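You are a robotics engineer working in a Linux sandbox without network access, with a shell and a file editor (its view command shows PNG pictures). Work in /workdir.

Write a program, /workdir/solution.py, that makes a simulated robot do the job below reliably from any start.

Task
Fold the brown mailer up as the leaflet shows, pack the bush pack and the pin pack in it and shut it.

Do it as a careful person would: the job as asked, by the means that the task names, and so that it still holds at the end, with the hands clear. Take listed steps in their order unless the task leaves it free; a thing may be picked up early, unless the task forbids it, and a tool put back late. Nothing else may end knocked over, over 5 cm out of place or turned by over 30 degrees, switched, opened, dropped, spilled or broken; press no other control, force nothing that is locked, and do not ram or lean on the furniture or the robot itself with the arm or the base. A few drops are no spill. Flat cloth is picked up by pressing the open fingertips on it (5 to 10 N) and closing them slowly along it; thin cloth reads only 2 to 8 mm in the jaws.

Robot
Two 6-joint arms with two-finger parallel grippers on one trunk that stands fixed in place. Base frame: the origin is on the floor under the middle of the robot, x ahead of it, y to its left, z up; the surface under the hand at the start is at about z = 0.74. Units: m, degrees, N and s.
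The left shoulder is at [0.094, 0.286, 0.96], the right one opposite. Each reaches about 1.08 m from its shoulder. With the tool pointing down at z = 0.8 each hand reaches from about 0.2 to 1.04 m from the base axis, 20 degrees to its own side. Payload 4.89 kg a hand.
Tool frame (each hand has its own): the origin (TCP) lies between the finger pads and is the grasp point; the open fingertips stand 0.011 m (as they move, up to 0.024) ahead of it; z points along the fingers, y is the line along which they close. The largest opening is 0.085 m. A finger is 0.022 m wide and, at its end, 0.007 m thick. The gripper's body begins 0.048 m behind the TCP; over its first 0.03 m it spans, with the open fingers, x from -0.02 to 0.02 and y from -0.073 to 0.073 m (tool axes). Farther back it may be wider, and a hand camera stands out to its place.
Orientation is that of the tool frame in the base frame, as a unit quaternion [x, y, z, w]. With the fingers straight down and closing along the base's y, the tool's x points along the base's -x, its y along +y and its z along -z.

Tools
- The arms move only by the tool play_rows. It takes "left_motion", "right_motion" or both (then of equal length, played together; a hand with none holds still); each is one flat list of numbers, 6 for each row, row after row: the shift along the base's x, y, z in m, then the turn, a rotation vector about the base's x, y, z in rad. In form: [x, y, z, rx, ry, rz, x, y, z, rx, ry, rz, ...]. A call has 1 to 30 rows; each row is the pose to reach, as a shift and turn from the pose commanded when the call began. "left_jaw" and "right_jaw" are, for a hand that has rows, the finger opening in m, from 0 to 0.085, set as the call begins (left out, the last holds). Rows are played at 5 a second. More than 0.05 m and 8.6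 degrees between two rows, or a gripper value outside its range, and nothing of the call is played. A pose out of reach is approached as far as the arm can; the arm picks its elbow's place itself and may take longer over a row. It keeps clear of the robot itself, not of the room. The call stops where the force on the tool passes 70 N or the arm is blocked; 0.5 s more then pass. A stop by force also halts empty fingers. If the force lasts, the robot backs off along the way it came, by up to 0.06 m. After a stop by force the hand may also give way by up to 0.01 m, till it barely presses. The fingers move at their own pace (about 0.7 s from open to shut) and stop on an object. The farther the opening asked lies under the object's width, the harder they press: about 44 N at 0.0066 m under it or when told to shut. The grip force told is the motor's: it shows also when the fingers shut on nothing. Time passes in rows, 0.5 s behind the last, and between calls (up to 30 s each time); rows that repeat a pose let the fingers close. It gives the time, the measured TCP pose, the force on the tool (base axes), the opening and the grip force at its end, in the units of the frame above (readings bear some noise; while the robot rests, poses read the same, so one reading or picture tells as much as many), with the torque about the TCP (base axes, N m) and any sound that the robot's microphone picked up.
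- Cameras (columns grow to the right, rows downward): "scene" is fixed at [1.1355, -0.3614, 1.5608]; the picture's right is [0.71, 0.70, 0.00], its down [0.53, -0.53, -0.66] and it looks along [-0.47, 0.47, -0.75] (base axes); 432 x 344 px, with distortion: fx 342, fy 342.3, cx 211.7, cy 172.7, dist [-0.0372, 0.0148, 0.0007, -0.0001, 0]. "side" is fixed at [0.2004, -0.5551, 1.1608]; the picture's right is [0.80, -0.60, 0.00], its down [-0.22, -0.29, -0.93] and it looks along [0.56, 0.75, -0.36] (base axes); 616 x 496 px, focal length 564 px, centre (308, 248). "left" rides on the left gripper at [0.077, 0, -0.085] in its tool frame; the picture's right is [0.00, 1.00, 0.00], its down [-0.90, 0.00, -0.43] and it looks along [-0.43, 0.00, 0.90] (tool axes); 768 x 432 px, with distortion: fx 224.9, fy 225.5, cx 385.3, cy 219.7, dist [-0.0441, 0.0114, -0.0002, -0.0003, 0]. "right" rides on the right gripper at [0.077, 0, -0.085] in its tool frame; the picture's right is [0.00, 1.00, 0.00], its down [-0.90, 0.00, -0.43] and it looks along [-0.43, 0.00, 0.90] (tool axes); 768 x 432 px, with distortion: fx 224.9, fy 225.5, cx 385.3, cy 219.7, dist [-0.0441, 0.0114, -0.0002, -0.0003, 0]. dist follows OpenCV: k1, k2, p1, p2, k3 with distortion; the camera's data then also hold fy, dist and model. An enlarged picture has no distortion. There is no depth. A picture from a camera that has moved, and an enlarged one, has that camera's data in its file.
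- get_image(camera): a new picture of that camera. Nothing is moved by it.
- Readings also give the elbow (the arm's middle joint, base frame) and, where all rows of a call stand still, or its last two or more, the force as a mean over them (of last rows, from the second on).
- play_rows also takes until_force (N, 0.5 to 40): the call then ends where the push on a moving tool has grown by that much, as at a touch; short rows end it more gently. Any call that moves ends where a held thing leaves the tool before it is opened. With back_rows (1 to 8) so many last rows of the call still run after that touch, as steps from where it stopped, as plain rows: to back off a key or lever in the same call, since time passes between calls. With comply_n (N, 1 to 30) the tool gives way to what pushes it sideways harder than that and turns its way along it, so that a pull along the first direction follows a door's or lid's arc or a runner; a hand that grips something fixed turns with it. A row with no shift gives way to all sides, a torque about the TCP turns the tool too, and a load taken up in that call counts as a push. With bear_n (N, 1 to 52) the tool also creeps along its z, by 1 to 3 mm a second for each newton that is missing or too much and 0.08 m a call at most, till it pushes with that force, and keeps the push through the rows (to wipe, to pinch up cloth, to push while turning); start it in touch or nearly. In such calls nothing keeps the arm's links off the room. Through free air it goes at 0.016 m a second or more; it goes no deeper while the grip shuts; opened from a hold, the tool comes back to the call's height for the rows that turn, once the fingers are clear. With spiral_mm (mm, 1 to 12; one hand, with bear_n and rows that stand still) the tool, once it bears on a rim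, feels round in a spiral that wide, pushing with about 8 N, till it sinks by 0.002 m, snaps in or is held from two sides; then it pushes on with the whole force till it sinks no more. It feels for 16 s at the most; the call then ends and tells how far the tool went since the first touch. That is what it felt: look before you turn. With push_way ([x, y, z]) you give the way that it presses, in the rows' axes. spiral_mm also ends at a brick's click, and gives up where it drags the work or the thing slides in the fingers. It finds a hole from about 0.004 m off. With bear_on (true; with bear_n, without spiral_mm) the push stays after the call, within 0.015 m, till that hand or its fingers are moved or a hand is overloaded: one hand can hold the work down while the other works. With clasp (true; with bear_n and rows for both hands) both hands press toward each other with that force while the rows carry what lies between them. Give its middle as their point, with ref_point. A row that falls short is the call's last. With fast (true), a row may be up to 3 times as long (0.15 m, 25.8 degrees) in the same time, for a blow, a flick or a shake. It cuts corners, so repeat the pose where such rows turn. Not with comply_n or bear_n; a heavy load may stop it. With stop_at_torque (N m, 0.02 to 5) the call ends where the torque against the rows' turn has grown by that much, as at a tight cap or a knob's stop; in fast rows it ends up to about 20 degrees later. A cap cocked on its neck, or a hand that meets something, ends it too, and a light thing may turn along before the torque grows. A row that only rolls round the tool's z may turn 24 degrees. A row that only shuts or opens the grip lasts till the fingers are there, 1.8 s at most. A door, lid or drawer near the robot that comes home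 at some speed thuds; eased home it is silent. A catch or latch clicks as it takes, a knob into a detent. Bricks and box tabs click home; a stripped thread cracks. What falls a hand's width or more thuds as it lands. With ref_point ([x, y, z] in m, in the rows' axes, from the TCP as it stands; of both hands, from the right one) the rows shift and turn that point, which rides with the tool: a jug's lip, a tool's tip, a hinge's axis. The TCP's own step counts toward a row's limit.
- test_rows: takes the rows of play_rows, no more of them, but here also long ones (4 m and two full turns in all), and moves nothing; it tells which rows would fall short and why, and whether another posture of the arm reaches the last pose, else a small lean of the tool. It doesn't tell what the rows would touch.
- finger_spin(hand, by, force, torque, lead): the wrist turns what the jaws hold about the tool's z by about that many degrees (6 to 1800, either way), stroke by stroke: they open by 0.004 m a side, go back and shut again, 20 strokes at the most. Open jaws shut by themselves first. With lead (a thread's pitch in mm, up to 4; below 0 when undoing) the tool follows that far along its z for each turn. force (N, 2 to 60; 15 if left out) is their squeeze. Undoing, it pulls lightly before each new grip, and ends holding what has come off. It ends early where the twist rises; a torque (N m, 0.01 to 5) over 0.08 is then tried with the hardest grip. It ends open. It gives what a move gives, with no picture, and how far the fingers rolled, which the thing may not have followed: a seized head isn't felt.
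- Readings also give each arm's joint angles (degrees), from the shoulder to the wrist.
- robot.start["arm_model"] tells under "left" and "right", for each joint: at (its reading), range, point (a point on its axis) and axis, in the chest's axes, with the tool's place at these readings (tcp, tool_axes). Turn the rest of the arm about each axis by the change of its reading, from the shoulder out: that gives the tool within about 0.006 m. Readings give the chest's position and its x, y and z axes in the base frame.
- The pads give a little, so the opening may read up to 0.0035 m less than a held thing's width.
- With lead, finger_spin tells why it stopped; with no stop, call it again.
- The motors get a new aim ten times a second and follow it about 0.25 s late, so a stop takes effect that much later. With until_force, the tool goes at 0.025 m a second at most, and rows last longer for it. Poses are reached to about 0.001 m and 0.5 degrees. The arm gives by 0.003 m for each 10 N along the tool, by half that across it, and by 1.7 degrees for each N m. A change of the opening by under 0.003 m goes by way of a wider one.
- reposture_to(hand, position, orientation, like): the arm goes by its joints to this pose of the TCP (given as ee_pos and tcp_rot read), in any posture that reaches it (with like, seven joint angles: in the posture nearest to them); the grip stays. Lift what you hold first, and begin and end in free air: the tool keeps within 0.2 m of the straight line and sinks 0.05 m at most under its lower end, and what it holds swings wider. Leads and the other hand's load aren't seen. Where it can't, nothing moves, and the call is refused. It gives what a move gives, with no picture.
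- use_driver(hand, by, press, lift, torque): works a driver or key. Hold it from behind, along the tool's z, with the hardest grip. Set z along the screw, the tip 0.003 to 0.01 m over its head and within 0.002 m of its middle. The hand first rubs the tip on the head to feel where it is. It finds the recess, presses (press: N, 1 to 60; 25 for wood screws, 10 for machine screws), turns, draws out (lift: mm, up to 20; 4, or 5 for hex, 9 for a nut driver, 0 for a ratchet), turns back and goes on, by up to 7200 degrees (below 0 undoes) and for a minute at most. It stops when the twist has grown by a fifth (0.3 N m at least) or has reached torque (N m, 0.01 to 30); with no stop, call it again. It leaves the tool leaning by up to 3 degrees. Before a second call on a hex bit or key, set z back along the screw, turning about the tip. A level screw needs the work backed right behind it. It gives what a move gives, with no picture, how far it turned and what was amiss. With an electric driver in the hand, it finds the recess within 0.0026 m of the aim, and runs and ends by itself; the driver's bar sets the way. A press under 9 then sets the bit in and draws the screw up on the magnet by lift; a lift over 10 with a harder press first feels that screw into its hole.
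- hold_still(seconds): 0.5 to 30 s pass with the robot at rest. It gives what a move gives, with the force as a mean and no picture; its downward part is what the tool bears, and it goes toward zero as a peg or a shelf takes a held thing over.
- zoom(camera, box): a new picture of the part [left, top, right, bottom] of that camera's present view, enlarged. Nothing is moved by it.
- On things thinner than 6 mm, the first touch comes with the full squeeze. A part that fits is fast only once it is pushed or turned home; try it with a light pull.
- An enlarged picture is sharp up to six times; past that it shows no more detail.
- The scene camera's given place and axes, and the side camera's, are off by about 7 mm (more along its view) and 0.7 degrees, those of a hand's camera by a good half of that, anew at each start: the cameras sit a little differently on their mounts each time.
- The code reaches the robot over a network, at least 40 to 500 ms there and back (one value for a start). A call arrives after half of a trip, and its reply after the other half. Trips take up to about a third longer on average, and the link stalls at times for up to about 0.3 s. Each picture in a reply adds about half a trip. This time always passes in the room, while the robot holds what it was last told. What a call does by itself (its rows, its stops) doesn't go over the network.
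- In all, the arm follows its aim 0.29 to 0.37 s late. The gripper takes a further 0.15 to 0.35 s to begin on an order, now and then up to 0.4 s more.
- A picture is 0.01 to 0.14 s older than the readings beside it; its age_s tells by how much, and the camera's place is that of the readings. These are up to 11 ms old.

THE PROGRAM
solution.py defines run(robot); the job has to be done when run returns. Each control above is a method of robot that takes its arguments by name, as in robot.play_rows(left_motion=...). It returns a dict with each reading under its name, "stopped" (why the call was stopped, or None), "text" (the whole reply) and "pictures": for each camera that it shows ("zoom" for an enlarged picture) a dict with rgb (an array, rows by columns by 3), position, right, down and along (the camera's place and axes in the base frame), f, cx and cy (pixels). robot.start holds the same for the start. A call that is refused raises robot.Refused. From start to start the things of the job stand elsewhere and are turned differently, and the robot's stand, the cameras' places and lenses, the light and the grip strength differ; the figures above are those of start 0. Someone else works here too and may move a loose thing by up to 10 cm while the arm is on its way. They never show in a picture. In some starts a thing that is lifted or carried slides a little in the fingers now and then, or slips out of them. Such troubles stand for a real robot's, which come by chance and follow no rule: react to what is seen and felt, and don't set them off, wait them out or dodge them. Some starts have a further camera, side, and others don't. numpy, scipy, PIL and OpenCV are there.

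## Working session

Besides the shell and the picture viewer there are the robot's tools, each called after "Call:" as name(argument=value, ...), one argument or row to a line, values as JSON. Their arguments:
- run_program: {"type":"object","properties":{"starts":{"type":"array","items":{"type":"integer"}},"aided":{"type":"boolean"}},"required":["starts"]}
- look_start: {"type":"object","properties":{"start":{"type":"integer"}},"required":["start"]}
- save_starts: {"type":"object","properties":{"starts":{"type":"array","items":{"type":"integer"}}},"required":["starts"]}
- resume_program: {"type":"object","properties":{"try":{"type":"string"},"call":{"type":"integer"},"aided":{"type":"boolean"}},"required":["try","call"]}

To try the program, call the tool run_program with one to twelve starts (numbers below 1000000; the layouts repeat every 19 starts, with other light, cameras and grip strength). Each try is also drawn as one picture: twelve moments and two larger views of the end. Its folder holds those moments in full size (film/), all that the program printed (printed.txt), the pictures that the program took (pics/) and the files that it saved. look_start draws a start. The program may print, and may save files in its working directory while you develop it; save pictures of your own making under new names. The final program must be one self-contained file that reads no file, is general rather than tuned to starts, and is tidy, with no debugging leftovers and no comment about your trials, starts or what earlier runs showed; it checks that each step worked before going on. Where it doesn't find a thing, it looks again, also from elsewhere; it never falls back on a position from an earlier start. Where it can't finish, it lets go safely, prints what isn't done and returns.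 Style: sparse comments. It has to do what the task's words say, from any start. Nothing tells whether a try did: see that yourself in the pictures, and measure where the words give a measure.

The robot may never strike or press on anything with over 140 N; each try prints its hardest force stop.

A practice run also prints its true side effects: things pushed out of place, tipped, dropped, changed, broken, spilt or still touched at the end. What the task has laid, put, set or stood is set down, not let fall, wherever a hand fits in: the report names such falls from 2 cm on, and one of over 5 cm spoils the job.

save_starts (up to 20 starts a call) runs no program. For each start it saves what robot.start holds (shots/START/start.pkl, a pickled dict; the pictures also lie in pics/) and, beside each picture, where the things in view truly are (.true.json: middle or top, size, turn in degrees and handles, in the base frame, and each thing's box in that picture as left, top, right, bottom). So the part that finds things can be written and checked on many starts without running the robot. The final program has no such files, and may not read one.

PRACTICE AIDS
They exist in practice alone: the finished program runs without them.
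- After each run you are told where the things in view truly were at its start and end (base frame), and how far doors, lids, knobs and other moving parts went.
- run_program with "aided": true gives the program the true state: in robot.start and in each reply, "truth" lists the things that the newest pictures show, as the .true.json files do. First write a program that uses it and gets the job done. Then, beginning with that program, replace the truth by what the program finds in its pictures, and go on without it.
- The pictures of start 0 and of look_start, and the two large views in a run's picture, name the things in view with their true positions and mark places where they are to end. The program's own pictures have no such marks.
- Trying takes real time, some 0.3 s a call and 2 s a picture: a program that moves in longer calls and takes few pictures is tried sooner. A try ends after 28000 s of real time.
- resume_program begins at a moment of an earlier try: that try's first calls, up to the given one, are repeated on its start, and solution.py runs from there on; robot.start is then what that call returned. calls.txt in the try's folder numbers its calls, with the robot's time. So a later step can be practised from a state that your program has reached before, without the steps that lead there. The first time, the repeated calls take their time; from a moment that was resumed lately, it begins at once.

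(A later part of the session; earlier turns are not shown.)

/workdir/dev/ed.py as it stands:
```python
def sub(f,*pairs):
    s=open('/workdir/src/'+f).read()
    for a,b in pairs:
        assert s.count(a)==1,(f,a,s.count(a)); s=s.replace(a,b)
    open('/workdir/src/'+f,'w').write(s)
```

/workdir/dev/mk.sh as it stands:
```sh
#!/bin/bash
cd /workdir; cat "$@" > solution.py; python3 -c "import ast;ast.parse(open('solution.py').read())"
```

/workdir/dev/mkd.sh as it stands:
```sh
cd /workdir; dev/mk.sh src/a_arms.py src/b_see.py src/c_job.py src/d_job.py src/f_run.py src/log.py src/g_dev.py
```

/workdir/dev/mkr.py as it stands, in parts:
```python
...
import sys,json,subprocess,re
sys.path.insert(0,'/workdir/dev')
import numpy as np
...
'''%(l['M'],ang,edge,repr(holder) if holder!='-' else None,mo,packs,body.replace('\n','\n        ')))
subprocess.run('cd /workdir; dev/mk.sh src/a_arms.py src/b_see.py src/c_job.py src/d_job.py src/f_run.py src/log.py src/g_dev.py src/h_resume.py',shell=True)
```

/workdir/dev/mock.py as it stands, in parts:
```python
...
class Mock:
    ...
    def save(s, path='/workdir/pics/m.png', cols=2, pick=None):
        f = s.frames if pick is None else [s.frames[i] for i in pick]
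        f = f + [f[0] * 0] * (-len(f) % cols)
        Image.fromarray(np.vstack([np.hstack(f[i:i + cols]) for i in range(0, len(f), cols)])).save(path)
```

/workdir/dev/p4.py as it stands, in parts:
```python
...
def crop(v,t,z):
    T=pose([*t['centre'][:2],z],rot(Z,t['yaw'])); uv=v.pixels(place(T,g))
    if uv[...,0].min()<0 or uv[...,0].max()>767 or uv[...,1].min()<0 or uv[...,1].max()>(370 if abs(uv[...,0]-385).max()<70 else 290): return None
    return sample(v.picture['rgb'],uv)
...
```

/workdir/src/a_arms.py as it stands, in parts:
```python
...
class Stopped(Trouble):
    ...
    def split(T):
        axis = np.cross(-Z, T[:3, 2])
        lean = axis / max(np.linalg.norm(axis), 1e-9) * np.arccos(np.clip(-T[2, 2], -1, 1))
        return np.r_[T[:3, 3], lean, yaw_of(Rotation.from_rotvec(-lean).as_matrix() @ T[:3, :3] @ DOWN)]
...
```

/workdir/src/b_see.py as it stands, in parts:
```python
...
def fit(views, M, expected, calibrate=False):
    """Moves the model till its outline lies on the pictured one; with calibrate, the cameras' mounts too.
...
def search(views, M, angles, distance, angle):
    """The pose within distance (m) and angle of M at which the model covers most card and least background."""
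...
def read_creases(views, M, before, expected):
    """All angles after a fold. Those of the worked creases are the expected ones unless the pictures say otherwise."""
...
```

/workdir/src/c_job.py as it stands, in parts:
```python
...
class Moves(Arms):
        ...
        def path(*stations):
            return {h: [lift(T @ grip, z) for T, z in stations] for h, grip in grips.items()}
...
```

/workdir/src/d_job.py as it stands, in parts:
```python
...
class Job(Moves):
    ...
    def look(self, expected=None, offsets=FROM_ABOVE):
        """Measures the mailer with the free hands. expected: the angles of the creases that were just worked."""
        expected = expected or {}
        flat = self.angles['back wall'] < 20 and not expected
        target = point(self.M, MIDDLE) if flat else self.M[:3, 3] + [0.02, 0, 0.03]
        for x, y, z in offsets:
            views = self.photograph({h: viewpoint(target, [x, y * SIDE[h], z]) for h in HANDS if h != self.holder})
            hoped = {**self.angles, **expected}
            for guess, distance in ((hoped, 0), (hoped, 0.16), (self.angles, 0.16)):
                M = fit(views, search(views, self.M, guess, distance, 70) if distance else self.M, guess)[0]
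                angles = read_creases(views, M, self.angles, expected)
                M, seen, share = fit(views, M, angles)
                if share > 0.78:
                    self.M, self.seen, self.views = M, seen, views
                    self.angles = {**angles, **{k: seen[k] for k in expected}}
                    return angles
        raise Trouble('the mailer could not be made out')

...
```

```bash
cd /workdir; python3 - <<'E'
import sys; sys.path.insert(0,'/workdir/dev')
from ed import sub
sub('d_job.py',("""                M = fit(views, search(views, self.M, guess, distance, 70) if distance else self.M, guess)[0]
                angles = read_creases(views, M, self.angles, expected)
                M, seen, share = fit(views, M, angles)
                if share > 0.78:""","""                first = fit(views, search(views, self.M, guess, distance, 70) if distance else self.M, guess)
                angles = read_creases(views, first[0], self.angles, expected)
                M, seen, share = fit(views, first[0], angles)
                if first[2] > share + 0.04:
                    (M, seen, share), angles = first, guess
                if share > 0.78:"""))
E
sed -n '/def close/,$p' src/d_job.py; python3 dev/lg.py 033_start244 305 345 v
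```

```text
    def close(self):
        def shut_it():
            self.hold('right', self.pinch_side, self.leave_side, 9)
            self.fold(lambda: self.lid_forward('left'), {'lid': 3, 'flap': 42}, -7, 15)
            self.holder = None
            self.shut('left', self.seen['lid'] + self.seen['back wall'] - 90)

        def is_shut():
            angles = self.look({'lid': 90, 'flap': 89}, FROM_THE_SIDE)
            return angles['lid'] > 85 and angles['flap'] > 75
        self.attempt('shut the lid', shut_it, is_shut, 1)
305 put_in bw=85 fw=90 lfe=89 liw=86 llw=93 lwt=94 l=-18 rfe=89 riw=86 rlw=92 row=90 rwt=93  l p3,-34,109 F0,-0,-0 g61.9 
306 put_in lbe=89 low=90 tf=48  l p-110,-72,220 F-1,0,-0 g61.9 
307 photograph   l p-130,-18,272 F-0,-1,-0 g85.1 r p130,-15,274 F0,-0,0 g85.3 
308 photograph*get_   
309 photograph*get_   
309 # look 0.660,0.078,-90.4 err 0.9,0.1,-0.4 q 0.96 bw=90/85 fw=89/88
309 # bush pack 0.53 0.660,0.082,86 err 1
309 # bush pack 0.47 0.658,0.076,86 err 5
309 # bush pack 0.53 0.660,0.082,86 err 1
309 # bush pack 0.47 0.658,0.076,86 err 5
310 hold rbe=89  l p-320,-114,290 F-0,0,0 g85.1 
311 pinch_side   r p86,-48,98 F-0,-0,-1 g32.3 
312 pinch_side   r p86,-31,62 F1,-0,0 g32.3 
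313 pinch_side riw=88 bro[.66,.077,.741] -90 pin[.66,.076,.751] -91 bus[.659,.079,.767] 90 r p86,-32,62 F-0,0,-0 g9.7 
314 lid_forward  bro[.661,.078,.742] -90 pin[.661,.076,.751] -91 bus[.66,.079,.767] 90 l p-78,125,121 F1,-0,-0 g0.0 
315 lid_forward bw=91 l=20 tf=42 bro[.659,.078,.742] -90 pin[.659,.077,.751] -90 bus[.658,.08,.767] 90 l p-72,28,158 F-1,4,2 g0.0 
316 lid_forward l=3 bro[.66,.077,.742] -90 pin[.66,.076,.751] -91 bus[.66,.079,.767] 90 l p-154,84,271 F-1,-0,1 g0.0 
317 photograph  bro[.661,.077,.742] -90 pin[.661,.076,.751] -91 l p-128,-18,273 F-0,0,0 g84.9 
318 photograph*get_  bro[.661,.077,.741] -90 
318 # look 0.661,0.077,-90.4 err 0.1,-0.3,-0.4 q 0.90 bw=90/91 fw=89/87 l=3/3 f=42/42
319 shut  bro[.661,.077,.742] -90 l p10,50,215 F-0,1,1 g50.0 
320 shut l=6 tf=108 bro[.661,.077,.741] -90 l p10,32,168 F-1,-1,3 g50.3 
321 shut tf=118  l p10,28,165 F-3,-2,4 g34.7 
322 leave_side   r p84,-32,62 F-0,0,1 g31.6 
323 leave_side   r p85,-72,154 F0,0,-0 g31.6 
324 backstop   r p40,91,42 F0,-0,0 g0.0 
325 backstop   r p41,70,42 F1,3,1 g0.0 
326 shut l=58 tf=116 bro[.661,.077,.741] -91 l p10,-38,104 F-1,-3,4 g36.0 
327 shut l=64 tf=105  l p11,-34,106 F0,-2,4 g34.7 e1,-5,1 LEFT 
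328 shut fw=88 l=68 tf=103  l p10,-29,106 F-0,-1,4 g34.4 
329 shut  bro[.657,.078,.741] -91 pin[.658,.077,.751] -91 bus[.657,.08,.767] 90 l p9,-44,102 F-1,1,2 g60.7 
330 shut l=88 tf=92  l p10,-46,80 F-2,-0,2 g60.7 
331 shut   l p10,-45,105 F0,0,-1 g60.5 
332 shut   l p11,-35,109 F1,0,0 g0.0 
333 shut l=91 tf=88  l p10,-35,81 F-0,1,2 g0.0 
334 shut   l p10,-35,95 F0,-0,0 g0.0 
335 shut   l p25,-92,68 F0,1,-0 g0.0 
336 shut  bro[.663,.078,.742] -90 pin[.663,.077,.751] -90 bus[.662,.079,.767] 90 l p26,-67,69 F1,-9,1 g0.0 
337 shut  bro[.661,.078,.741] -90 pin[.661,.077,.751] -91 bus[.66,.08,.767] 90 l p25,-80,68 F-1,-0,-0 g0.0 
338 shut  bro[.66,.078,.741] -91 l p10,-34,225 F0,0,-1 g0.0 r p191,9,190 F-0,0,-1 g0.0 
339 photograph   l p-206,24,159 F1,0,1 g85.2 r p206,27,161 F-0,-0,0 g84.7 
340 photograph*get_   
341 photograph*get_   
341 # look 0.660,0.077,-90.6 err 1.2,0.2,0.4 q 0.97 bw=90/91 fw=89/90 l=86/86 f=90/90
342 back_off   l p-206,24,159 F-1,0,-0 g85.2 
343 back_off   l p-266,14,196 F-0,-0,0 g85.2 
344 back_off   l p-265,16,302 F-0,0,1 g85.2 
345 back_off   l p-323,-114,290 F-1,0,0 g85.2 
```

```bash
cd /workdir; for r in runs/032_start21[36] runs/033*; do echo $r $(grep -E "shut|back_off|photograph" $r/log.txt | tail -21 | head -14 | python3 -c "
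import sys,re
for l in sys.stdin:
    a=dict(re.findall(r' (\w+)=(-?\d+)',l)); print(l.split()[2].split('/')[-1][:2]+'%s,%s,%s'%(a.get('l','_'),a.get('bw','_'),a.get('fw','_')))
"); done; python3 dev/vis.py 3 470 $(ls runs/033_start244/pics/*.png | tail -2) $(ls runs/033_start244/film/*.png | tail -1)
```

```text
runs/032_start213 sh67,91,90 sh67,91,90 sh72,91,90 sh87,91,89 sh87,91,89 sh87,91,89 sh91,91,89 sh91,91,89 sh91,91,89 sh91,91,89 sh91,91,89 sh91,91,89 ph_,_,_ ph_,_,_
runs/032_start216 sh58,91,90 sh69,91,90 sh66,91,90 sh86,91,89 sh86,91,89 sh86,91,89 sh91,91,89 sh91,91,89 sh91,91,89 sh91,91,89 sh91,91,89 sh91,91,89 ph_,_,_ ph_,_,_
runs/033_start229 sh71,91,90 sh87,91,89 sh87,91,89 sh87,91,89 sh91,91,89 sh91,91,89 sh91,91,89 sh92,91,90 sh92,91,90 sh92,91,90 ph_,_,_ ph_,_,_ ph_,_,_ ba_,_,_
runs/033_start231 sh69,91,89 sh88,91,89 sh88,91,89 sh88,91,89 sh91,91,89 sh91,91,89 sh91,91,89 sh93,90,91 sh93,90,91 sh93,90,91 ph_,_,_ ph_,_,_ ph_,_,_ ba_,_,_
runs/033_start234 ph1,87,90 ph1,83,90 ph1,83,90 ph1,83,91 ph1,83,91 ph1,81,91 ph1,81,91 ph1,90,91 ph1,90,91 ph_,88,89 ph_,88,89 ph_,88,89 ph_,88,89 ph_,88,89
runs/033_start238 sh73,91,89 sh88,91,89 sh88,91,89 sh88,91,89 sh91,91,89 sh91,91,89 sh91,91,89 sh93,90,90 sh92,90,90 sh92,90,90 ph_,_,_ ph_,_,_ ph_,_,_ ba_,_,_
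runs/033_start240 sh69,91,86 sh89,91,86 sh89,91,86 sh89,91,86 sh91,91,86 sh91,91,86 sh91,91,86 sh91,91,89 sh91,91,89 sh91,91,89 ph_,_,_ ph_,_,_ ph_,_,_ ba_,_,_
runs/033_start241 sh69,91,90 sh88,91,89 sh88,91,89 sh88,91,89 sh91,91,89 sh91,91,89 sh91,91,89 sh93,90,91 sh93,90,91 sh93,90,91 ph_,_,_ ph_,_,_ ph_,_,_ ba_,_,_
runs/033_start243 sh67,91,89 sh88,91,89 sh88,91,89 sh88,91,89 sh91,91,89 sh91,91,89 sh91,91,89 sh93,90,91 sh93,90,91 sh93,90,91 ph_,_,_ ph_,_,_ ph_,_,_ ba_,_,_
runs/033_start244 sh68,91,88 sh88,91,87 sh88,91,87 sh88,91,87 sh91,91,87 sh91,91,87 sh91,91,87 sh92,91,89 sh92,91,89 sh92,91,89 ph_,_,_ ph_,_,_ ph_,_,_ ba_,_,_
```

```bash
cd /workdir; python3 - <<'E'
from PIL import Image
import glob
ims=[]
for r in ('033_start244','033_start243'):
    for f in sorted(glob.glob('runs/%s/pics/*.png'%r))[-2:]:
        ims.append(Image.open(f).convert('RGB').crop((280,40,500,240)).resize((660,600),Image.LANCZOS))
W=Image.new('RGB',(1320,1200))
for i,im in enumerate(ims): W.paste(im,(660*(i%2),600*(i//2)))
W.resize((1100,1000)).save('pics/s.png')
E
```

```text
(no output)
```

View /workdir/pics/s.png

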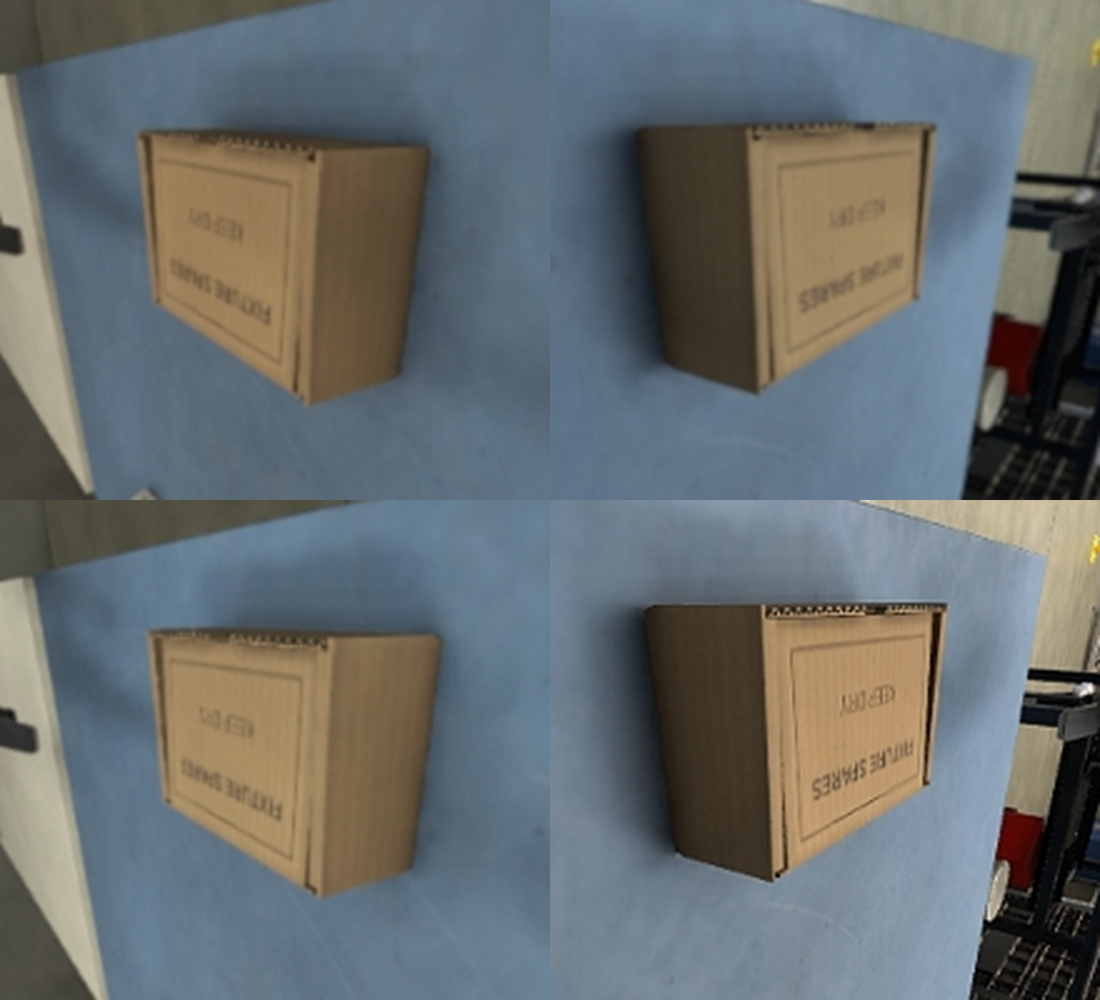

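```bash
cd /workdir; python3 - <<'E'
import sys; sys.path.insert(0,'/workdir/dev')
from ed import sub
sub('d_job.py',("return angles['lid'] > 85 and angles['flap'] > 75","return angles['lid'] > 85 and self.seen['lid'] > 80 and angles['flap'] > 75"))
E
sh dev/mkd.sh
```

```text
(no output)
```

Call:
run_program(
  starts=[247,248,249,252,253,255,256,258,261,264,265],
  aided=true,
)

```text
start 247: the program ran to its end; ended at 866 s after 347 calls; force stops 0; side effects: none; picture: runs/037_start247/film.png
truly, at the start (base frame, m): brown mailer middle [0.783, 0.286, 0.741], turned -179.0 degrees; bush pack middle [0.693, 0.479, 0.748], turned 139.0 degrees; brown mailer inside top [0.783, 0.282, 0.743], turned -179.0 degrees; pin pack middle [0.756, -0.219, 0.748], turned 145.0 degrees; brown mailer right front ear middle [0.674, 0.362, 0.741], turned to -0.0 degrees (shut 90.0, open 0.0); brown mailer right lid wing middle [0.689, 0.124, 0.741], turned to 0.0 degrees (shut 90.0, open 0.0); brown mailer right inner wall middle [0.602, 0.281, 0.741], turned to -0.0 degrees (shut 90.0, open 0.0); brown mailer right wall top middle [0.633, 0.282, 0.741], turned to -0.0 degrees (shut 90.0, open 0.0); brown mailer right outer wall middle [0.666, 0.283, 0.741], turned to -0.0 degrees (shut 90.0, open 0.0); brown mailer tuck flap middle [0.789, 0.051, 0.741], turned to -0.0 degrees (shut 90.0, open 0.0); brown mailer front wall middle [0.781, 0.366, 0.741], turned to 0.0 degrees (shut 90.0, open 0.0); brown mailer right back ear middle [0.678, 0.204, 0.741], turned to 0.0 degrees (shut 90.0, open 0.0); brown mailer lid middle [0.787, 0.126, 0.741], turned to -0.0 degrees (shut 90.0, open 0.0)
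truly, at the end (base frame, m): brown mailer middle [0.66, 0.08, 0.741], turned -89.0 degrees; bush pack middle [0.659, 0.079, 0.767], turned 91.0 degrees; brown mailer inside top [0.664, 0.08, 0.743], turned -89.0 degrees; pin pack middle [0.66, 0.079, 0.751], turned 91.0 degrees; brown mailer left wall top middle [0.659, 0.165, 0.8], turned to 87.1 degrees (shut 90.0, open 0.0); brown mailer left front ear middle [0.629, 0.165, 0.769], turned to 89.4 degrees (shut 90.0, open 0.0); brown mailer left outer wall middle [0.659, 0.168, 0.771], turned to 89.5 degrees (shut 90.0, open 0.0); brown mailer left inner wall middle [0.659, 0.161, 0.772], turned to 92.2 degrees (shut 90.0, open 0.0); brown mailer left lid wing middle [0.66, 0.156, 0.776], turned to 93.4 degrees (shut 90.0, open 0.0); brown mailer left back ear middle [0.687, 0.165, 0.769], turned to 89.5 degrees (shut 90.0, open 0.0); brown mailer lid middle [0.66, 0.08, 0.797], turned to 91.3 degrees (shut 90.0, open 0.0); brown mailer front wall middle [0.608, 0.079, 0.77], turned to 89.1 degrees (shut 90.0, open 0.0); brown mailer tuck flap middle [0.611, 0.079, 0.769], turned to 88.3 degrees (shut 90.0, open 0.0); brown mailer back wall middle [0.71, 0.08, 0.771], turned to 91.3 degrees (shut 90.0, open 0.0)
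truly, parts that move: brown mailer right front ear turns from 90 (shut) to 0 (open) degrees: -0 at the start, -38.1 to 156.4 on the way, 89.4 at the end; brown mailer right lid wing turns from 90 (shut) to 0 (open) degrees: 0 at the start, 0 to 160.4 on the way, 92.8 at the end; brown mailer right inner wall turns from 90 (shut) to 0 (open) degrees: -0 at the start, -0 to 109.4 on the way, 93 at the end; brown mailer right wall top turns from 90 (shut) to 0 (open) degrees: -0 at the start, -0.1 to 99.2 on the way, 86.2 at the end; brown mailer right outer wall turns from 90 (shut) to 0 (open) degrees: -0 at the start, -0 to 90.4 on the way, 89.5 at the end; brown mailer tuck flap turns from 90 (shut) to 0 (open) degrees: -0 at the start, -4.6 to 119.4 on the way, 88.3 at the end; brown mailer front wall turns from 90 (shut) to 0 (open) degrees: 0 at the start, 0 to 151.1 on the way, 89.1 at the end; brown mailer right back ear turns from 90 (shut) to 0 (open) degrees: 0 at the start, -60.8 to 152 on the way, 89.5 at the end

start 248: the program ran to its end; ended at 838 s after 332 calls; force stops 0; side effects: none; picture: runs/037_start248/film.png
truly, at the start (base frame, m): brown mailer middle [0.737, 0.139, 0.741], turned -61.0 degrees; bush pack middle [0.821, 0.425, 0.748], turned -103.0 degrees; brown mailer inside top [0.74, 0.141, 0.743], turned -61.0 degrees; pin pack middle [0.69, -0.103, 0.748], turned 148.0 degrees; brown mailer right front ear middle [0.719, 0.007, 0.741], turned to -0.0 degrees (shut 90.0, open 0.0); brown mailer left inner wall middle [0.65, 0.299, 0.741], turned to -0.0 degrees (shut 90.0, open 0.0); brown mailer right inner wall middle [0.824, -0.02, 0.741], turned to -0.0 degrees (shut 90.0, open 0.0); brown mailer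 right wall top middle [0.809, 0.008, 0.741], turned to -0.0 degrees (shut 90.0, open 0.0); brown mailer left wall top middle [0.665, 0.271, 0.741], turned to -0.0 degrees (shut 90.0, open 0.0); brown mailer right outer wall middle [0.793, 0.036, 0.741], turned to -0.0 degrees (shut 90.0, open 0.0); brown mailer left front ear middle [0.616, 0.196, 0.741], turned to -0.0 degrees (shut 90.0, open 0.0); brown mailer front wall middle [0.666, 0.101, 0.741], turned to 0.0 degrees (shut 90.0, open 0.0); brown mailer left outer wall middle [0.681, 0.243, 0.741], turned to -0.0 degrees (shut 90.0, open 0.0); brown mailer right back ear middle [0.858, 0.083, 0.741], turned to 0.0 degrees (shut 90.0, open 0.0); brown mailer left back ear middle [0.755, 0.272, 0.741], turned to 0.0 degrees (shut 90.0, open 0.0); brown mailer back wall middle [0.808, 0.178, 0.741], turned to -0.0 degrees (shut 90.0, open 0.0)
truly, at the end (base frame, m): brown mailer middle [0.658, 0.076, 0.741], turned -89.0 degrees; bush pack middle [0.657, 0.08, 0.767], turned -88.0 degrees; brown mailer inside top [0.662, 0.076, 0.743], turned -89.0 degrees; pin pack middle [0.657, 0.075, 0.751], turned 92.0 degrees; brown mailer left wall top middle [0.656, 0.161, 0.799], turned to 92.6 degrees (shut 90.0, open 0.0); brown mailer left front ear middle [0.627, 0.161, 0.769], turned to 89.4 degrees (shut 90.0, open 0.0); brown mailer left outer wall middle [0.655, 0.165, 0.771], turned to 89.5 degrees (shut 90.0, open 0.0); brown mailer left inner wall middle [0.656, 0.158, 0.771], turned to 86.7 degrees (shut 90.0, open 0.0); brown mailer left lid wing middle [0.658, 0.151, 0.776], turned to 95.3 degrees (shut 90.0, open 0.0); brown mailer left back ear middle [0.685, 0.162, 0.769], turned to 89.4 degrees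 (shut 90.0, open 0.0); brown mailer lid middle [0.66, 0.076, 0.797], turned to 92.8 degrees (shut 90.0, open 0.0); brown mailer front wall middle [0.607, 0.075, 0.77], turned to 90.7 degrees (shut 90.0, open 0.0); brown mailer tuck flap middle [0.61, 0.075, 0.769], turned to 86.6 degrees (shut 90.0, open 0.0); brown mailer back wall middle [0.709, 0.078, 0.771], turned to 89.9 degrees (shut 90.0, open 0.0)
truly, parts that move: brown mailer right front ear turns from 90 (shut) to 0 (open) degrees: -0 at the start, -43 to 157.5 on the way, 89.4 at the end; brown mailer left inner wall turns from 90 (shut) to 0 (open) degrees: -0 at the start, -0 to 108.7 on the way, 86.7 at the end; brown mailer right inner wall turns from 90 (shut) to 0 (open) degrees: -0 at the start, -0 to 108.5 on the way, 87.2 at the end; brown mailer right wall top turns from 90 (shut) to 0 (open) degrees: -0 at the start, -0.1 to 99.1 on the way, 92.1 at the end; brown mailer left wall top turns from 90 (shut) to 0 (open) degrees: -0 at the start, -0 to 99.3 on the way, 92.6 at the end; brown mailer right outer wall turns from 90 (shut) to 0 (open) degrees: -0 at the start, -0 to 90.4 on the way, 89.5 at the end; brown mailer left front ear turns from 90 (shut) to 0 (open) degrees: -0 at the start, -43 to 158 on the way, 89.4 at the end; brown mailer front wall turns from 90 (shut) to 0 (open) degrees: 0 at the start, 0 to 152.4 on the way, 90.7 at the end

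start 249: the program ran to its end; ended at 801 s after 333 calls; force stops 0; side effects: none; picture: runs/037_start249/film.png
truly, at the start (base frame, m): brown mailer middle [0.786, 0.031, 0.741], turned -118.0 degrees; bush pack middle [0.659, 0.268, 0.748], turned -89.0 degrees; brown mailer inside top [0.789, 0.029, 0.743], turned -118.0 degrees; pin pack middle [0.802, -0.314, 0.748], turned -54.0 degrees; brown mailer right inner wall middle [0.7, -0.129, 0.741], turned to -0.0 degrees (shut 90.0, open 0.0); brown mailer left front ear middle [0.767, 0.163, 0.741], turned to -0.0 degrees (shut 90.0, open 0.0); brown mailer front wall middle [0.715, 0.069, 0.741], turned to 0.0 degrees (shut 90.0, open 0.0); brown mailer right wall top middle [0.715, -0.101, 0.741], turned to -0.0 degrees (shut 90.0, open 0.0); brown mailer right outer wall middle [0.73, -0.073, 0.741], turned to -0.0 degrees (shut 90.0, open 0.0); brown mailer right front ear middle [0.665, -0.027, 0.741], turned to -0.0 degrees (shut 90.0, open 0.0); brown mailer left outer wall middle [0.841, 0.135, 0.741], turned to -0.0 degrees (shut 90.0, open 0.0); brown mailer left wall top middle [0.856, 0.163, 0.741], turned to -0.0 degrees (shut 90.0, open 0.0); brown mailer right back ear middle [0.805, -0.101, 0.741], turned to 0.0 degrees (shut 90.0, open 0.0); brown mailer left inner wall middle [0.871, 0.191, 0.741], turned to -0.0 degrees (shut 90.0, open 0.0)
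truly, at the end (base frame, m): brown mailer middle [0.707, 0.082, 0.741], turned -89.0 degrees; bush pack middle [0.707, 0.082, 0.767], turned -88.0 degrees; brown mailer inside top [0.711, 0.082, 0.743], turned -89.0 degrees; pin pack middle [0.709, 0.079, 0.751], turned -89.0 degrees; brown mailer left wall top middle [0.706, 0.167, 0.8], turned to 88.7 degrees (shut 90.0, open 0.0); brown mailer left front ear middle [0.676, 0.166, 0.769], turned to 89.4 degrees (shut 90.0, open 0.0); brown mailer left outer wall middle [0.705, 0.17, 0.771], turned to 89.5 degrees (shut 90.0, open 0.0); brown mailer left inner wall middle [0.706, 0.163, 0.771], turned to 90.6 degrees (shut 90.0, open 0.0); brown mailer left lid wing middle [0.707, 0.157, 0.776], turned to 93.9 degrees (shut 90.0, open 0.0); brown mailer left back ear middle [0.734, 0.168, 0.769], turned to 89.5 degrees (shut 90.0, open 0.0); brown mailer lid middle [0.708, 0.082, 0.797], turned to 91.5 degrees (shut 90.0, open 0.0); brown mailer front wall middle [0.656, 0.081, 0.77], turned to 89.3 degrees (shut 90.0, open 0.0); brown mailer tuck flap middle [0.659, 0.081, 0.769], turned to 88.1 degrees (shut 90.0, open 0.0)
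truly, parts that move: brown mailer right inner wall turns from 90 (shut) to 0 (open) degrees: -0 at the start, -0 to 109.4 on the way, 91.6 at the end; brown mailer left front ear turns from 90 (shut) to 0 (open) degrees: -0 at the start, -30.5 to 157.6 on the way, 89.4 at the end; brown mailer front wall turns from 90 (shut) to 0 (open) degrees: 0 at the start, 0 to 149.3 on the way, 89.3 at the end; brown mailer right wall top turns from 90 (shut) to 0 (open) degrees: -0 at the start, -0.1 to 99.3 on the way, 87.7 at the end; brown mailer right outer wall turns from 90 (shut) to 0 (open) degrees: -0 at the start, -0 to 90.4 on the way, 89.5 at the end; brown mailer right front ear turns from 90 (shut) to 0 (open) degrees: -0 at the start, -30.5 to 156.2 on the way, 89.4 at the end; brown mailer left outer wall turns from 90 (shut) to 0 (open) degrees: -0 at the start, -1.7 to 90.4 on the way, 89.5 at the end; brown mailer left wall top turns from 90 (shut) to 0 (open) degrees: -0 at the start, -0 to 99.2 on the way, 88.7 at the end

start 252: the program ran to its end; ended at 742 s after 328 calls; force stops 0; side effects: none; picture: runs/037_start252/film.png
truly, at the start (base frame, m): brown mailer middle [0.735, 0.006, 0.741], turned 39.0 degrees; bush pack middle [0.863, 0.277, 0.748], turned 70.0 degrees; brown mailer inside top [0.732, 0.01, 0.743], turned 39.0 degrees; pin pack middle [0.708, -0.258, 0.748], turned -117.0 degrees; brown mailer tuck flap middle [0.589, 0.19, 0.741], turned to -0.0 degrees (shut 90.0, open 0.0); brown mailer right lid wing middle [0.712, 0.193, 0.741], turned to 0.0 degrees (shut 90.0, open 0.0); brown mailer lid middle [0.635, 0.131, 0.741], turned to -0.0 degrees (shut 90.0, open 0.0); brown mailer left inner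 wall middle [0.593, -0.107, 0.741], turned to -0.0 degrees (shut 90.0, open 0.0); brown mailer left front ear middle [0.7, -0.122, 0.741], turned to -0.0 degrees (shut 90.0, open 0.0); brown mailer left wall top middle [0.618, -0.087, 0.741], turned to -0.0 degrees (shut 90.0, open 0.0); brown mailer right back ear middle [0.77, 0.135, 0.741], turned to 0.0 degrees (shut 90.0, open 0.0); brown mailer back wall middle [0.685, 0.07, 0.741], turned to -0.0 degrees (shut 90.0, open 0.0); brown mailer left lid wing middle [0.559, 0.07, 0.741], turned to 0.0 degrees (shut 90.0, open 0.0); brown mailer left outer wall middle [0.643, -0.067, 0.741], turned to -0.0 degrees (shut 90.0, open 0.0); brown mailer left back ear middle [0.602, 0.001, 0.741], turned to 0.0 degrees (shut 90.0, open 0.0); brown mailer right outer wall middle [0.827, 0.08, 0.741], turned to -0.0 degrees (shut 90.0, open 0.0)
truly, at the end (base frame, m): brown mailer middle [0.661, 0.085, 0.741], turned -89.0 degrees; bush pack middle [0.662, 0.09, 0.767], turned 91.0 degrees; brown mailer inside top [0.665, 0.085, 0.743], turned -89.0 degrees; pin pack middle [0.661, 0.089, 0.751], turned -88.0 degrees; brown mailer left wall top middle [0.659, 0.17, 0.799], turned to 92.3 degrees (shut 90.0, open 0.0); brown mailer left front ear middle [0.63, 0.169, 0.769], turned to 89.4 degrees (shut 90.0, open 0.0); brown mailer left outer wall middle [0.659, 0.173, 0.771], turned to 89.5 degrees (shut 90.0, open 0.0); brown mailer left inner wall middle [0.659, 0.166, 0.771], turned to 87.0 degrees (shut 90.0, open 0.0); brown mailer left lid wing middle [0.661, 0.161, 0.776], turned to 91.9 degrees (shut 90.0, open 0.0); brown mailer left back ear middle [0.688, 0.17, 0.769], turned to 89.5 degrees (shut 90.0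, open 0.0); brown mailer lid middle [0.662, 0.085, 0.797], turned to 91.3 degrees (shut 90.0, open 0.0); brown mailer front wall middle [0.609, 0.083, 0.77], turned to 89.2 degrees (shut 90.0, open 0.0); brown mailer tuck flap middle [0.612, 0.083, 0.77], turned to 88.2 degrees (shut 90.0, open 0.0); brown mailer back wall middle [0.712, 0.086, 0.771], turned to 91.3 degrees (shut 90.0, open 0.0)
truly, parts that move: brown mailer tuck flap turns from 90 (shut) to 0 (open) degrees: -0 at the start, -4.2 to 121.2 on the way, 88.2 at the end; brown mailer right lid wing turns from 90 (shut) to 0 (open) degrees: 0 at the start, 0 to 163.5 on the way, 94.6 at the end; brown mailer lid turns from 90 (shut) to 0 (open) degrees: -0 at the start, -40.2 to 91.3 on the way, 91.3 at the end; brown mailer left inner wall turns from 90 (shut) to 0 (open) degrees: -0 at the start, -0 to 109.5 on the way, 87 at the end; brown mailer left front ear turns from 90 (shut) to 0 (open) degrees: -0 at the start, -32.8 to 156.9 on the way, 89.4 at the end; brown mailer left wall top turns from 90 (shut) to 0 (open) degrees: -0 at the start, -0 to 99.2 on the way, 92.3 at the end; brown mailer right back ear turns from 90 (shut) to 0 (open) degrees: 0 at the start, -48.9 to 152.6 on the way, 89.5 at the end; brown mailer back wall turns from 90 (shut) to 0 (open) degrees: -0 at the start, -0 to 153.6 on the way, 91.3 at the end

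start 253: the program ran to its end; ended at 998 s after 372 calls; force stops 0; side effects: none; picture: runs/037_start253/film.png
truly, at the start (base frame, m): brown mailer middle [0.71, 0.037, 0.741], turned 128.0 degrees; bush pack middle [0.682, 0.317, 0.748], turned -108.0 degrees; brown mailer inside top [0.706, 0.034, 0.743], turned 128.0 degrees; pin pack middle [0.822, -0.2, 0.748], turned 179.0 degrees; brown mailer tuck flap middle [0.525, -0.108, 0.741], turned to -0.0 degrees (shut 90.0, open 0.0); brown mailer lid middle [0.584, -0.062, 0.741], turned to -0.0 degrees (shut 90.0, open 0.0); brown mailer left lid wing middle [0.644, -0.139, 0.741], turned to 0.0 degrees (shut 90.0, open 0.0); brown mailer right lid wing middle [0.523, 0.016, 0.741], turned to 0.0 degrees (shut 90.0, open 0.0); brown mailer back wall middle [0.646, -0.013, 0.741], turned to -0.0 degrees (shut 90.0, open 0.0); brown mailer right inner wall middle [0.598, 0.18, 0.741], turned to 0.0 degrees (shut 90.0, open 0.0); brown mailer left back ear middle [0.713, -0.097, 0.741], turned to 0.0 degrees (shut 90.0, open 0.0); brown mailer right wall top middle [0.617, 0.155, 0.741], turned to -0.0 degrees (shut 90.0, open 0.0); brown mailer right front ear middle [0.706, 0.17, 0.741], turned to -0.0 degrees (shut 90.0, open 0.0); brown mailer right back ear middle [0.581, 0.073, 0.741], turned to 0.0 degrees (shut 90.0, open 0.0); brown mailer right outer wall middle [0.637, 0.129, 0.741], turned to -0.0 degrees (shut 90.0, open 0.0); brown mailer left outer wall middle [0.782, -0.056, 0.741], turned to -0.0 degrees (shut 90.0, open 0.0)
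truly, at the end (base frame, m): brown mailer middle [0.662, 0.113, 0.741], turned -89.0 degrees; bush pack middle [0.667, 0.113, 0.767], turned -89.0 degrees; brown mailer inside top [0.666, 0.114, 0.743], turned -89.0 degrees; pin pack middle [0.661, 0.112, 0.751], turned 91.0 degrees; brown mailer left wall top middle [0.661, 0.199, 0.799], turned to 93.5 degrees (shut 90.0, open 0.0); brown mailer left front ear middle [0.632, 0.198, 0.769], turned to 89.4 degrees (shut 90.0, open 0.0); brown mailer left outer wall middle [0.661, 0.202, 0.771], turned to 89.5 degrees (shut 90.0, open 0.0); brown mailer left inner wall middle [0.661, 0.195, 0.771], turned to 85.8 degrees (shut 90.0, open 0.0); brown mailer left lid wing middle [0.663, 0.189, 0.776], turned to 93.5 degrees (shut 90.0, open 0.0); brown mailer left back ear middle [0.69, 0.199, 0.769], turned to 89.4 degrees (shut 90.0, open 0.0); brown mailer lid middle [0.663, 0.113, 0.797], turned to 91.9 degrees (shut 90.0, open 0.0); brown mailer front wall middle [0.61, 0.113, 0.77], turned to 89.8 degrees (shut 90.0, open 0.0); brown mailer tuck flap middle [0.613, 0.113, 0.769], turned to 87.6 degrees (shut 90.0, open 0.0); brown mailer back wall middle [0.713, 0.114, 0.771], turned to 90.7 degrees (shut 90.0, open 0.0)
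truly, parts that move: brown mailer tuck flap turns from 90 (shut) to 0 (open) degrees: -0 at the start, -4.4 to 120.5 on the way, 87.6 at the end; brown mailer lid turns from 90 (shut) to 0 (open) degrees: -0 at the start, -40.1 to 91.9 on the way, 91.9 at the end; brown mailer left lid wing turns from 90 (shut) to 0 (open) degrees: 0 at the start, 0 to 161 on the way, 93.5 at the end; brown mailer right lid wing turns from 90 (shut) to 0 (open) degrees: 0 at the start, 0 to 158.7 on the way, 92.1 at the end; brown mailer back wall turns from 90 (shut) to 0 (open) degrees: -0 at the start, -0 to 154.7 on the way, 90.7 at the end; brown mailer right inner wall turns from 90 (shut) to 0 (open) degrees: 0 at the start, 0 to 109.2 on the way, 87.4 at the end; brown mailer left back ear turns from 90 (shut) to 0 (open) degrees: 0 at the start, -52.8 to 152.3 on the way, 89.4 at the end; brown mailer right wall top turns from 90 (shut) to 0 (open) degrees: -0 at the start, -0.2 to 99.2 on the way, 91.9 at the end
retry 227 fold the right wing
retry 285 pack the pin pack

start 255: the program ran to its end; ended at 827 s after 336 calls; force stops 0; side effects: none; picture: runs/037_start255/film.png
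truly, at the start (base frame, m): brown mailer middle [0.758, 0.027, 0.741], turned -96.0 degrees; bush pack middle [0.817, 0.412, 0.748], turned -3.0 degrees; brown mailer inside top [0.762, 0.026, 0.743], turned -96.0 degrees; pin pack middle [0.767, -0.313, 0.748], turned -168.0 degrees; brown mailer right front ear middle [0.668, -0.072, 0.741], turned to -0.0 degrees (shut 90.0, open 0.0); brown mailer left inner wall middle [0.776, 0.207, 0.741], turned to -0.0 degrees (shut 90.0, open 0.0); brown mailer right inner wall middle [0.739, -0.154, 0.741], turned to -0.0 degrees (shut 90.0, open 0.0); brown mailer right wall top middle [0.743, -0.122, 0.741], turned to -0.0 degrees (shut 90.0, open 0.0); brown mailer left wall top middle [0.773, 0.176, 0.741], turned to -0.0 degrees (shut 90.0, open 0.0); brown mailer left front ear middle [0.69, 0.142, 0.741], turned to -0.0 degrees (shut 90.0, open 0.0); brown mailer right outer wall middle [0.746, -0.09, 0.741], turned to -0.0 degrees (shut 90.0, open 0.0); brown mailer left outer wall middle [0.77, 0.143, 0.741], turned to -0.0 degrees (shut 90.0, open 0.0); brown mailer front wall middle [0.678, 0.035, 0.741], turned to 0.0 degrees (shut 90.0, open 0.0); brown mailer right back ear middle [0.826, -0.088, 0.741], turned to 0.0 degrees (shut 90.0, open 0.0); brown mailer left back ear middle [0.848, 0.125, 0.741], turned to 0.0 degrees (shut 90.0, open 0.0); brown mailer back wall middle [0.838, 0.018, 0.741], turned to -0.0 degrees (shut 90.0, open 0.0)
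truly, at the end (base frame, m): brown mailer middle [0.758, 0.078, 0.741], turned -90.0 degrees; bush pack middle [0.759, 0.074, 0.767], turned -91.0 degrees; brown mailer inside top [0.762, 0.078, 0.743], turned -90.0 degrees; pin pack middle [0.76, 0.077, 0.751], turned -90.0 degrees; brown mailer left wall top middle [0.759, 0.164, 0.8], turned to 88.0 degrees (shut 90.0, open 0.0); brown mailer left front ear middle [0.73, 0.164, 0.769], turned to 89.5 degrees (shut 90.0, open 0.0); brown mailer left outer wall middle [0.759, 0.167, 0.771], turned to 89.5 degrees (shut 90.0, open 0.0); brown mailer left lid wing middle [0.76, 0.154, 0.78], turned to 93.3 degrees (shut 90.0, open 0.0); brown mailer left inner wall middle [0.759, 0.16, 0.772], turned to 91.3 degrees (shut 90.0, open 0.0); brown mailer left back ear middle [0.788, 0.163, 0.769], turned to 89.4 degrees (shut 90.0, open 0.0); brown mailer tuck flap middle [0.71, 0.079, 0.776], turned to 90.1 degrees (shut 90.0, open 0.0); brown mailer front wall middle [0.707, 0.079, 0.77], turned to 91.3 degrees (shut 90.0, open 0.0); brown mailer lid middle [0.76, 0.078, 0.801], turned to 89.5 degrees (shut 90.0, open 0.0)
truly, parts that move: brown mailer right front ear turns from 90 (shut) to 0 (open) degrees: -0 at the start, -27.9 to 157.1 on the way, 89.5 at the end; brown mailer left inner wall turns from 90 (shut) to 0 (open) degrees: -0 at the start, -0 to 108.2 on the way, 91.3 at the end; brown mailer right inner wall turns from 90 (shut) to 0 (open) degrees: -0 at the start, -0 to 109.4 on the way, 92.5 at the end; brown mailer right wall top turns from 90 (shut) to 0 (open) degrees: -0 at the start, -0.2 to 99.2 on the way, 86.7 at the end; brown mailer left wall top turns from 90 (shut) to 0 (open) degrees: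 -0 at the start, -0 to 99.3 on the way, 88 at the end; brown mailer left front ear turns from 90 (shut) to 0 (open) degrees: -0 at the start, -27.9 to 158 on the way, 89.5 at the end; brown mailer right outer wall turns from 90 (shut) to 0 (open) degrees: -0 at the start, -0 to 90.4 on the way, 89.5 at the end; brown mailer left outer wall turns from 90 (shut) to 0 (open) degrees: -0 at the start, -1.7 to 90.4 on the way, 89.5 at the end
retry 260 pack the pin pack

start 256: the program ran to its end; ended at 773 s after 304 calls; force stops 0; side effects: none; picture: runs/037_start256/film.png
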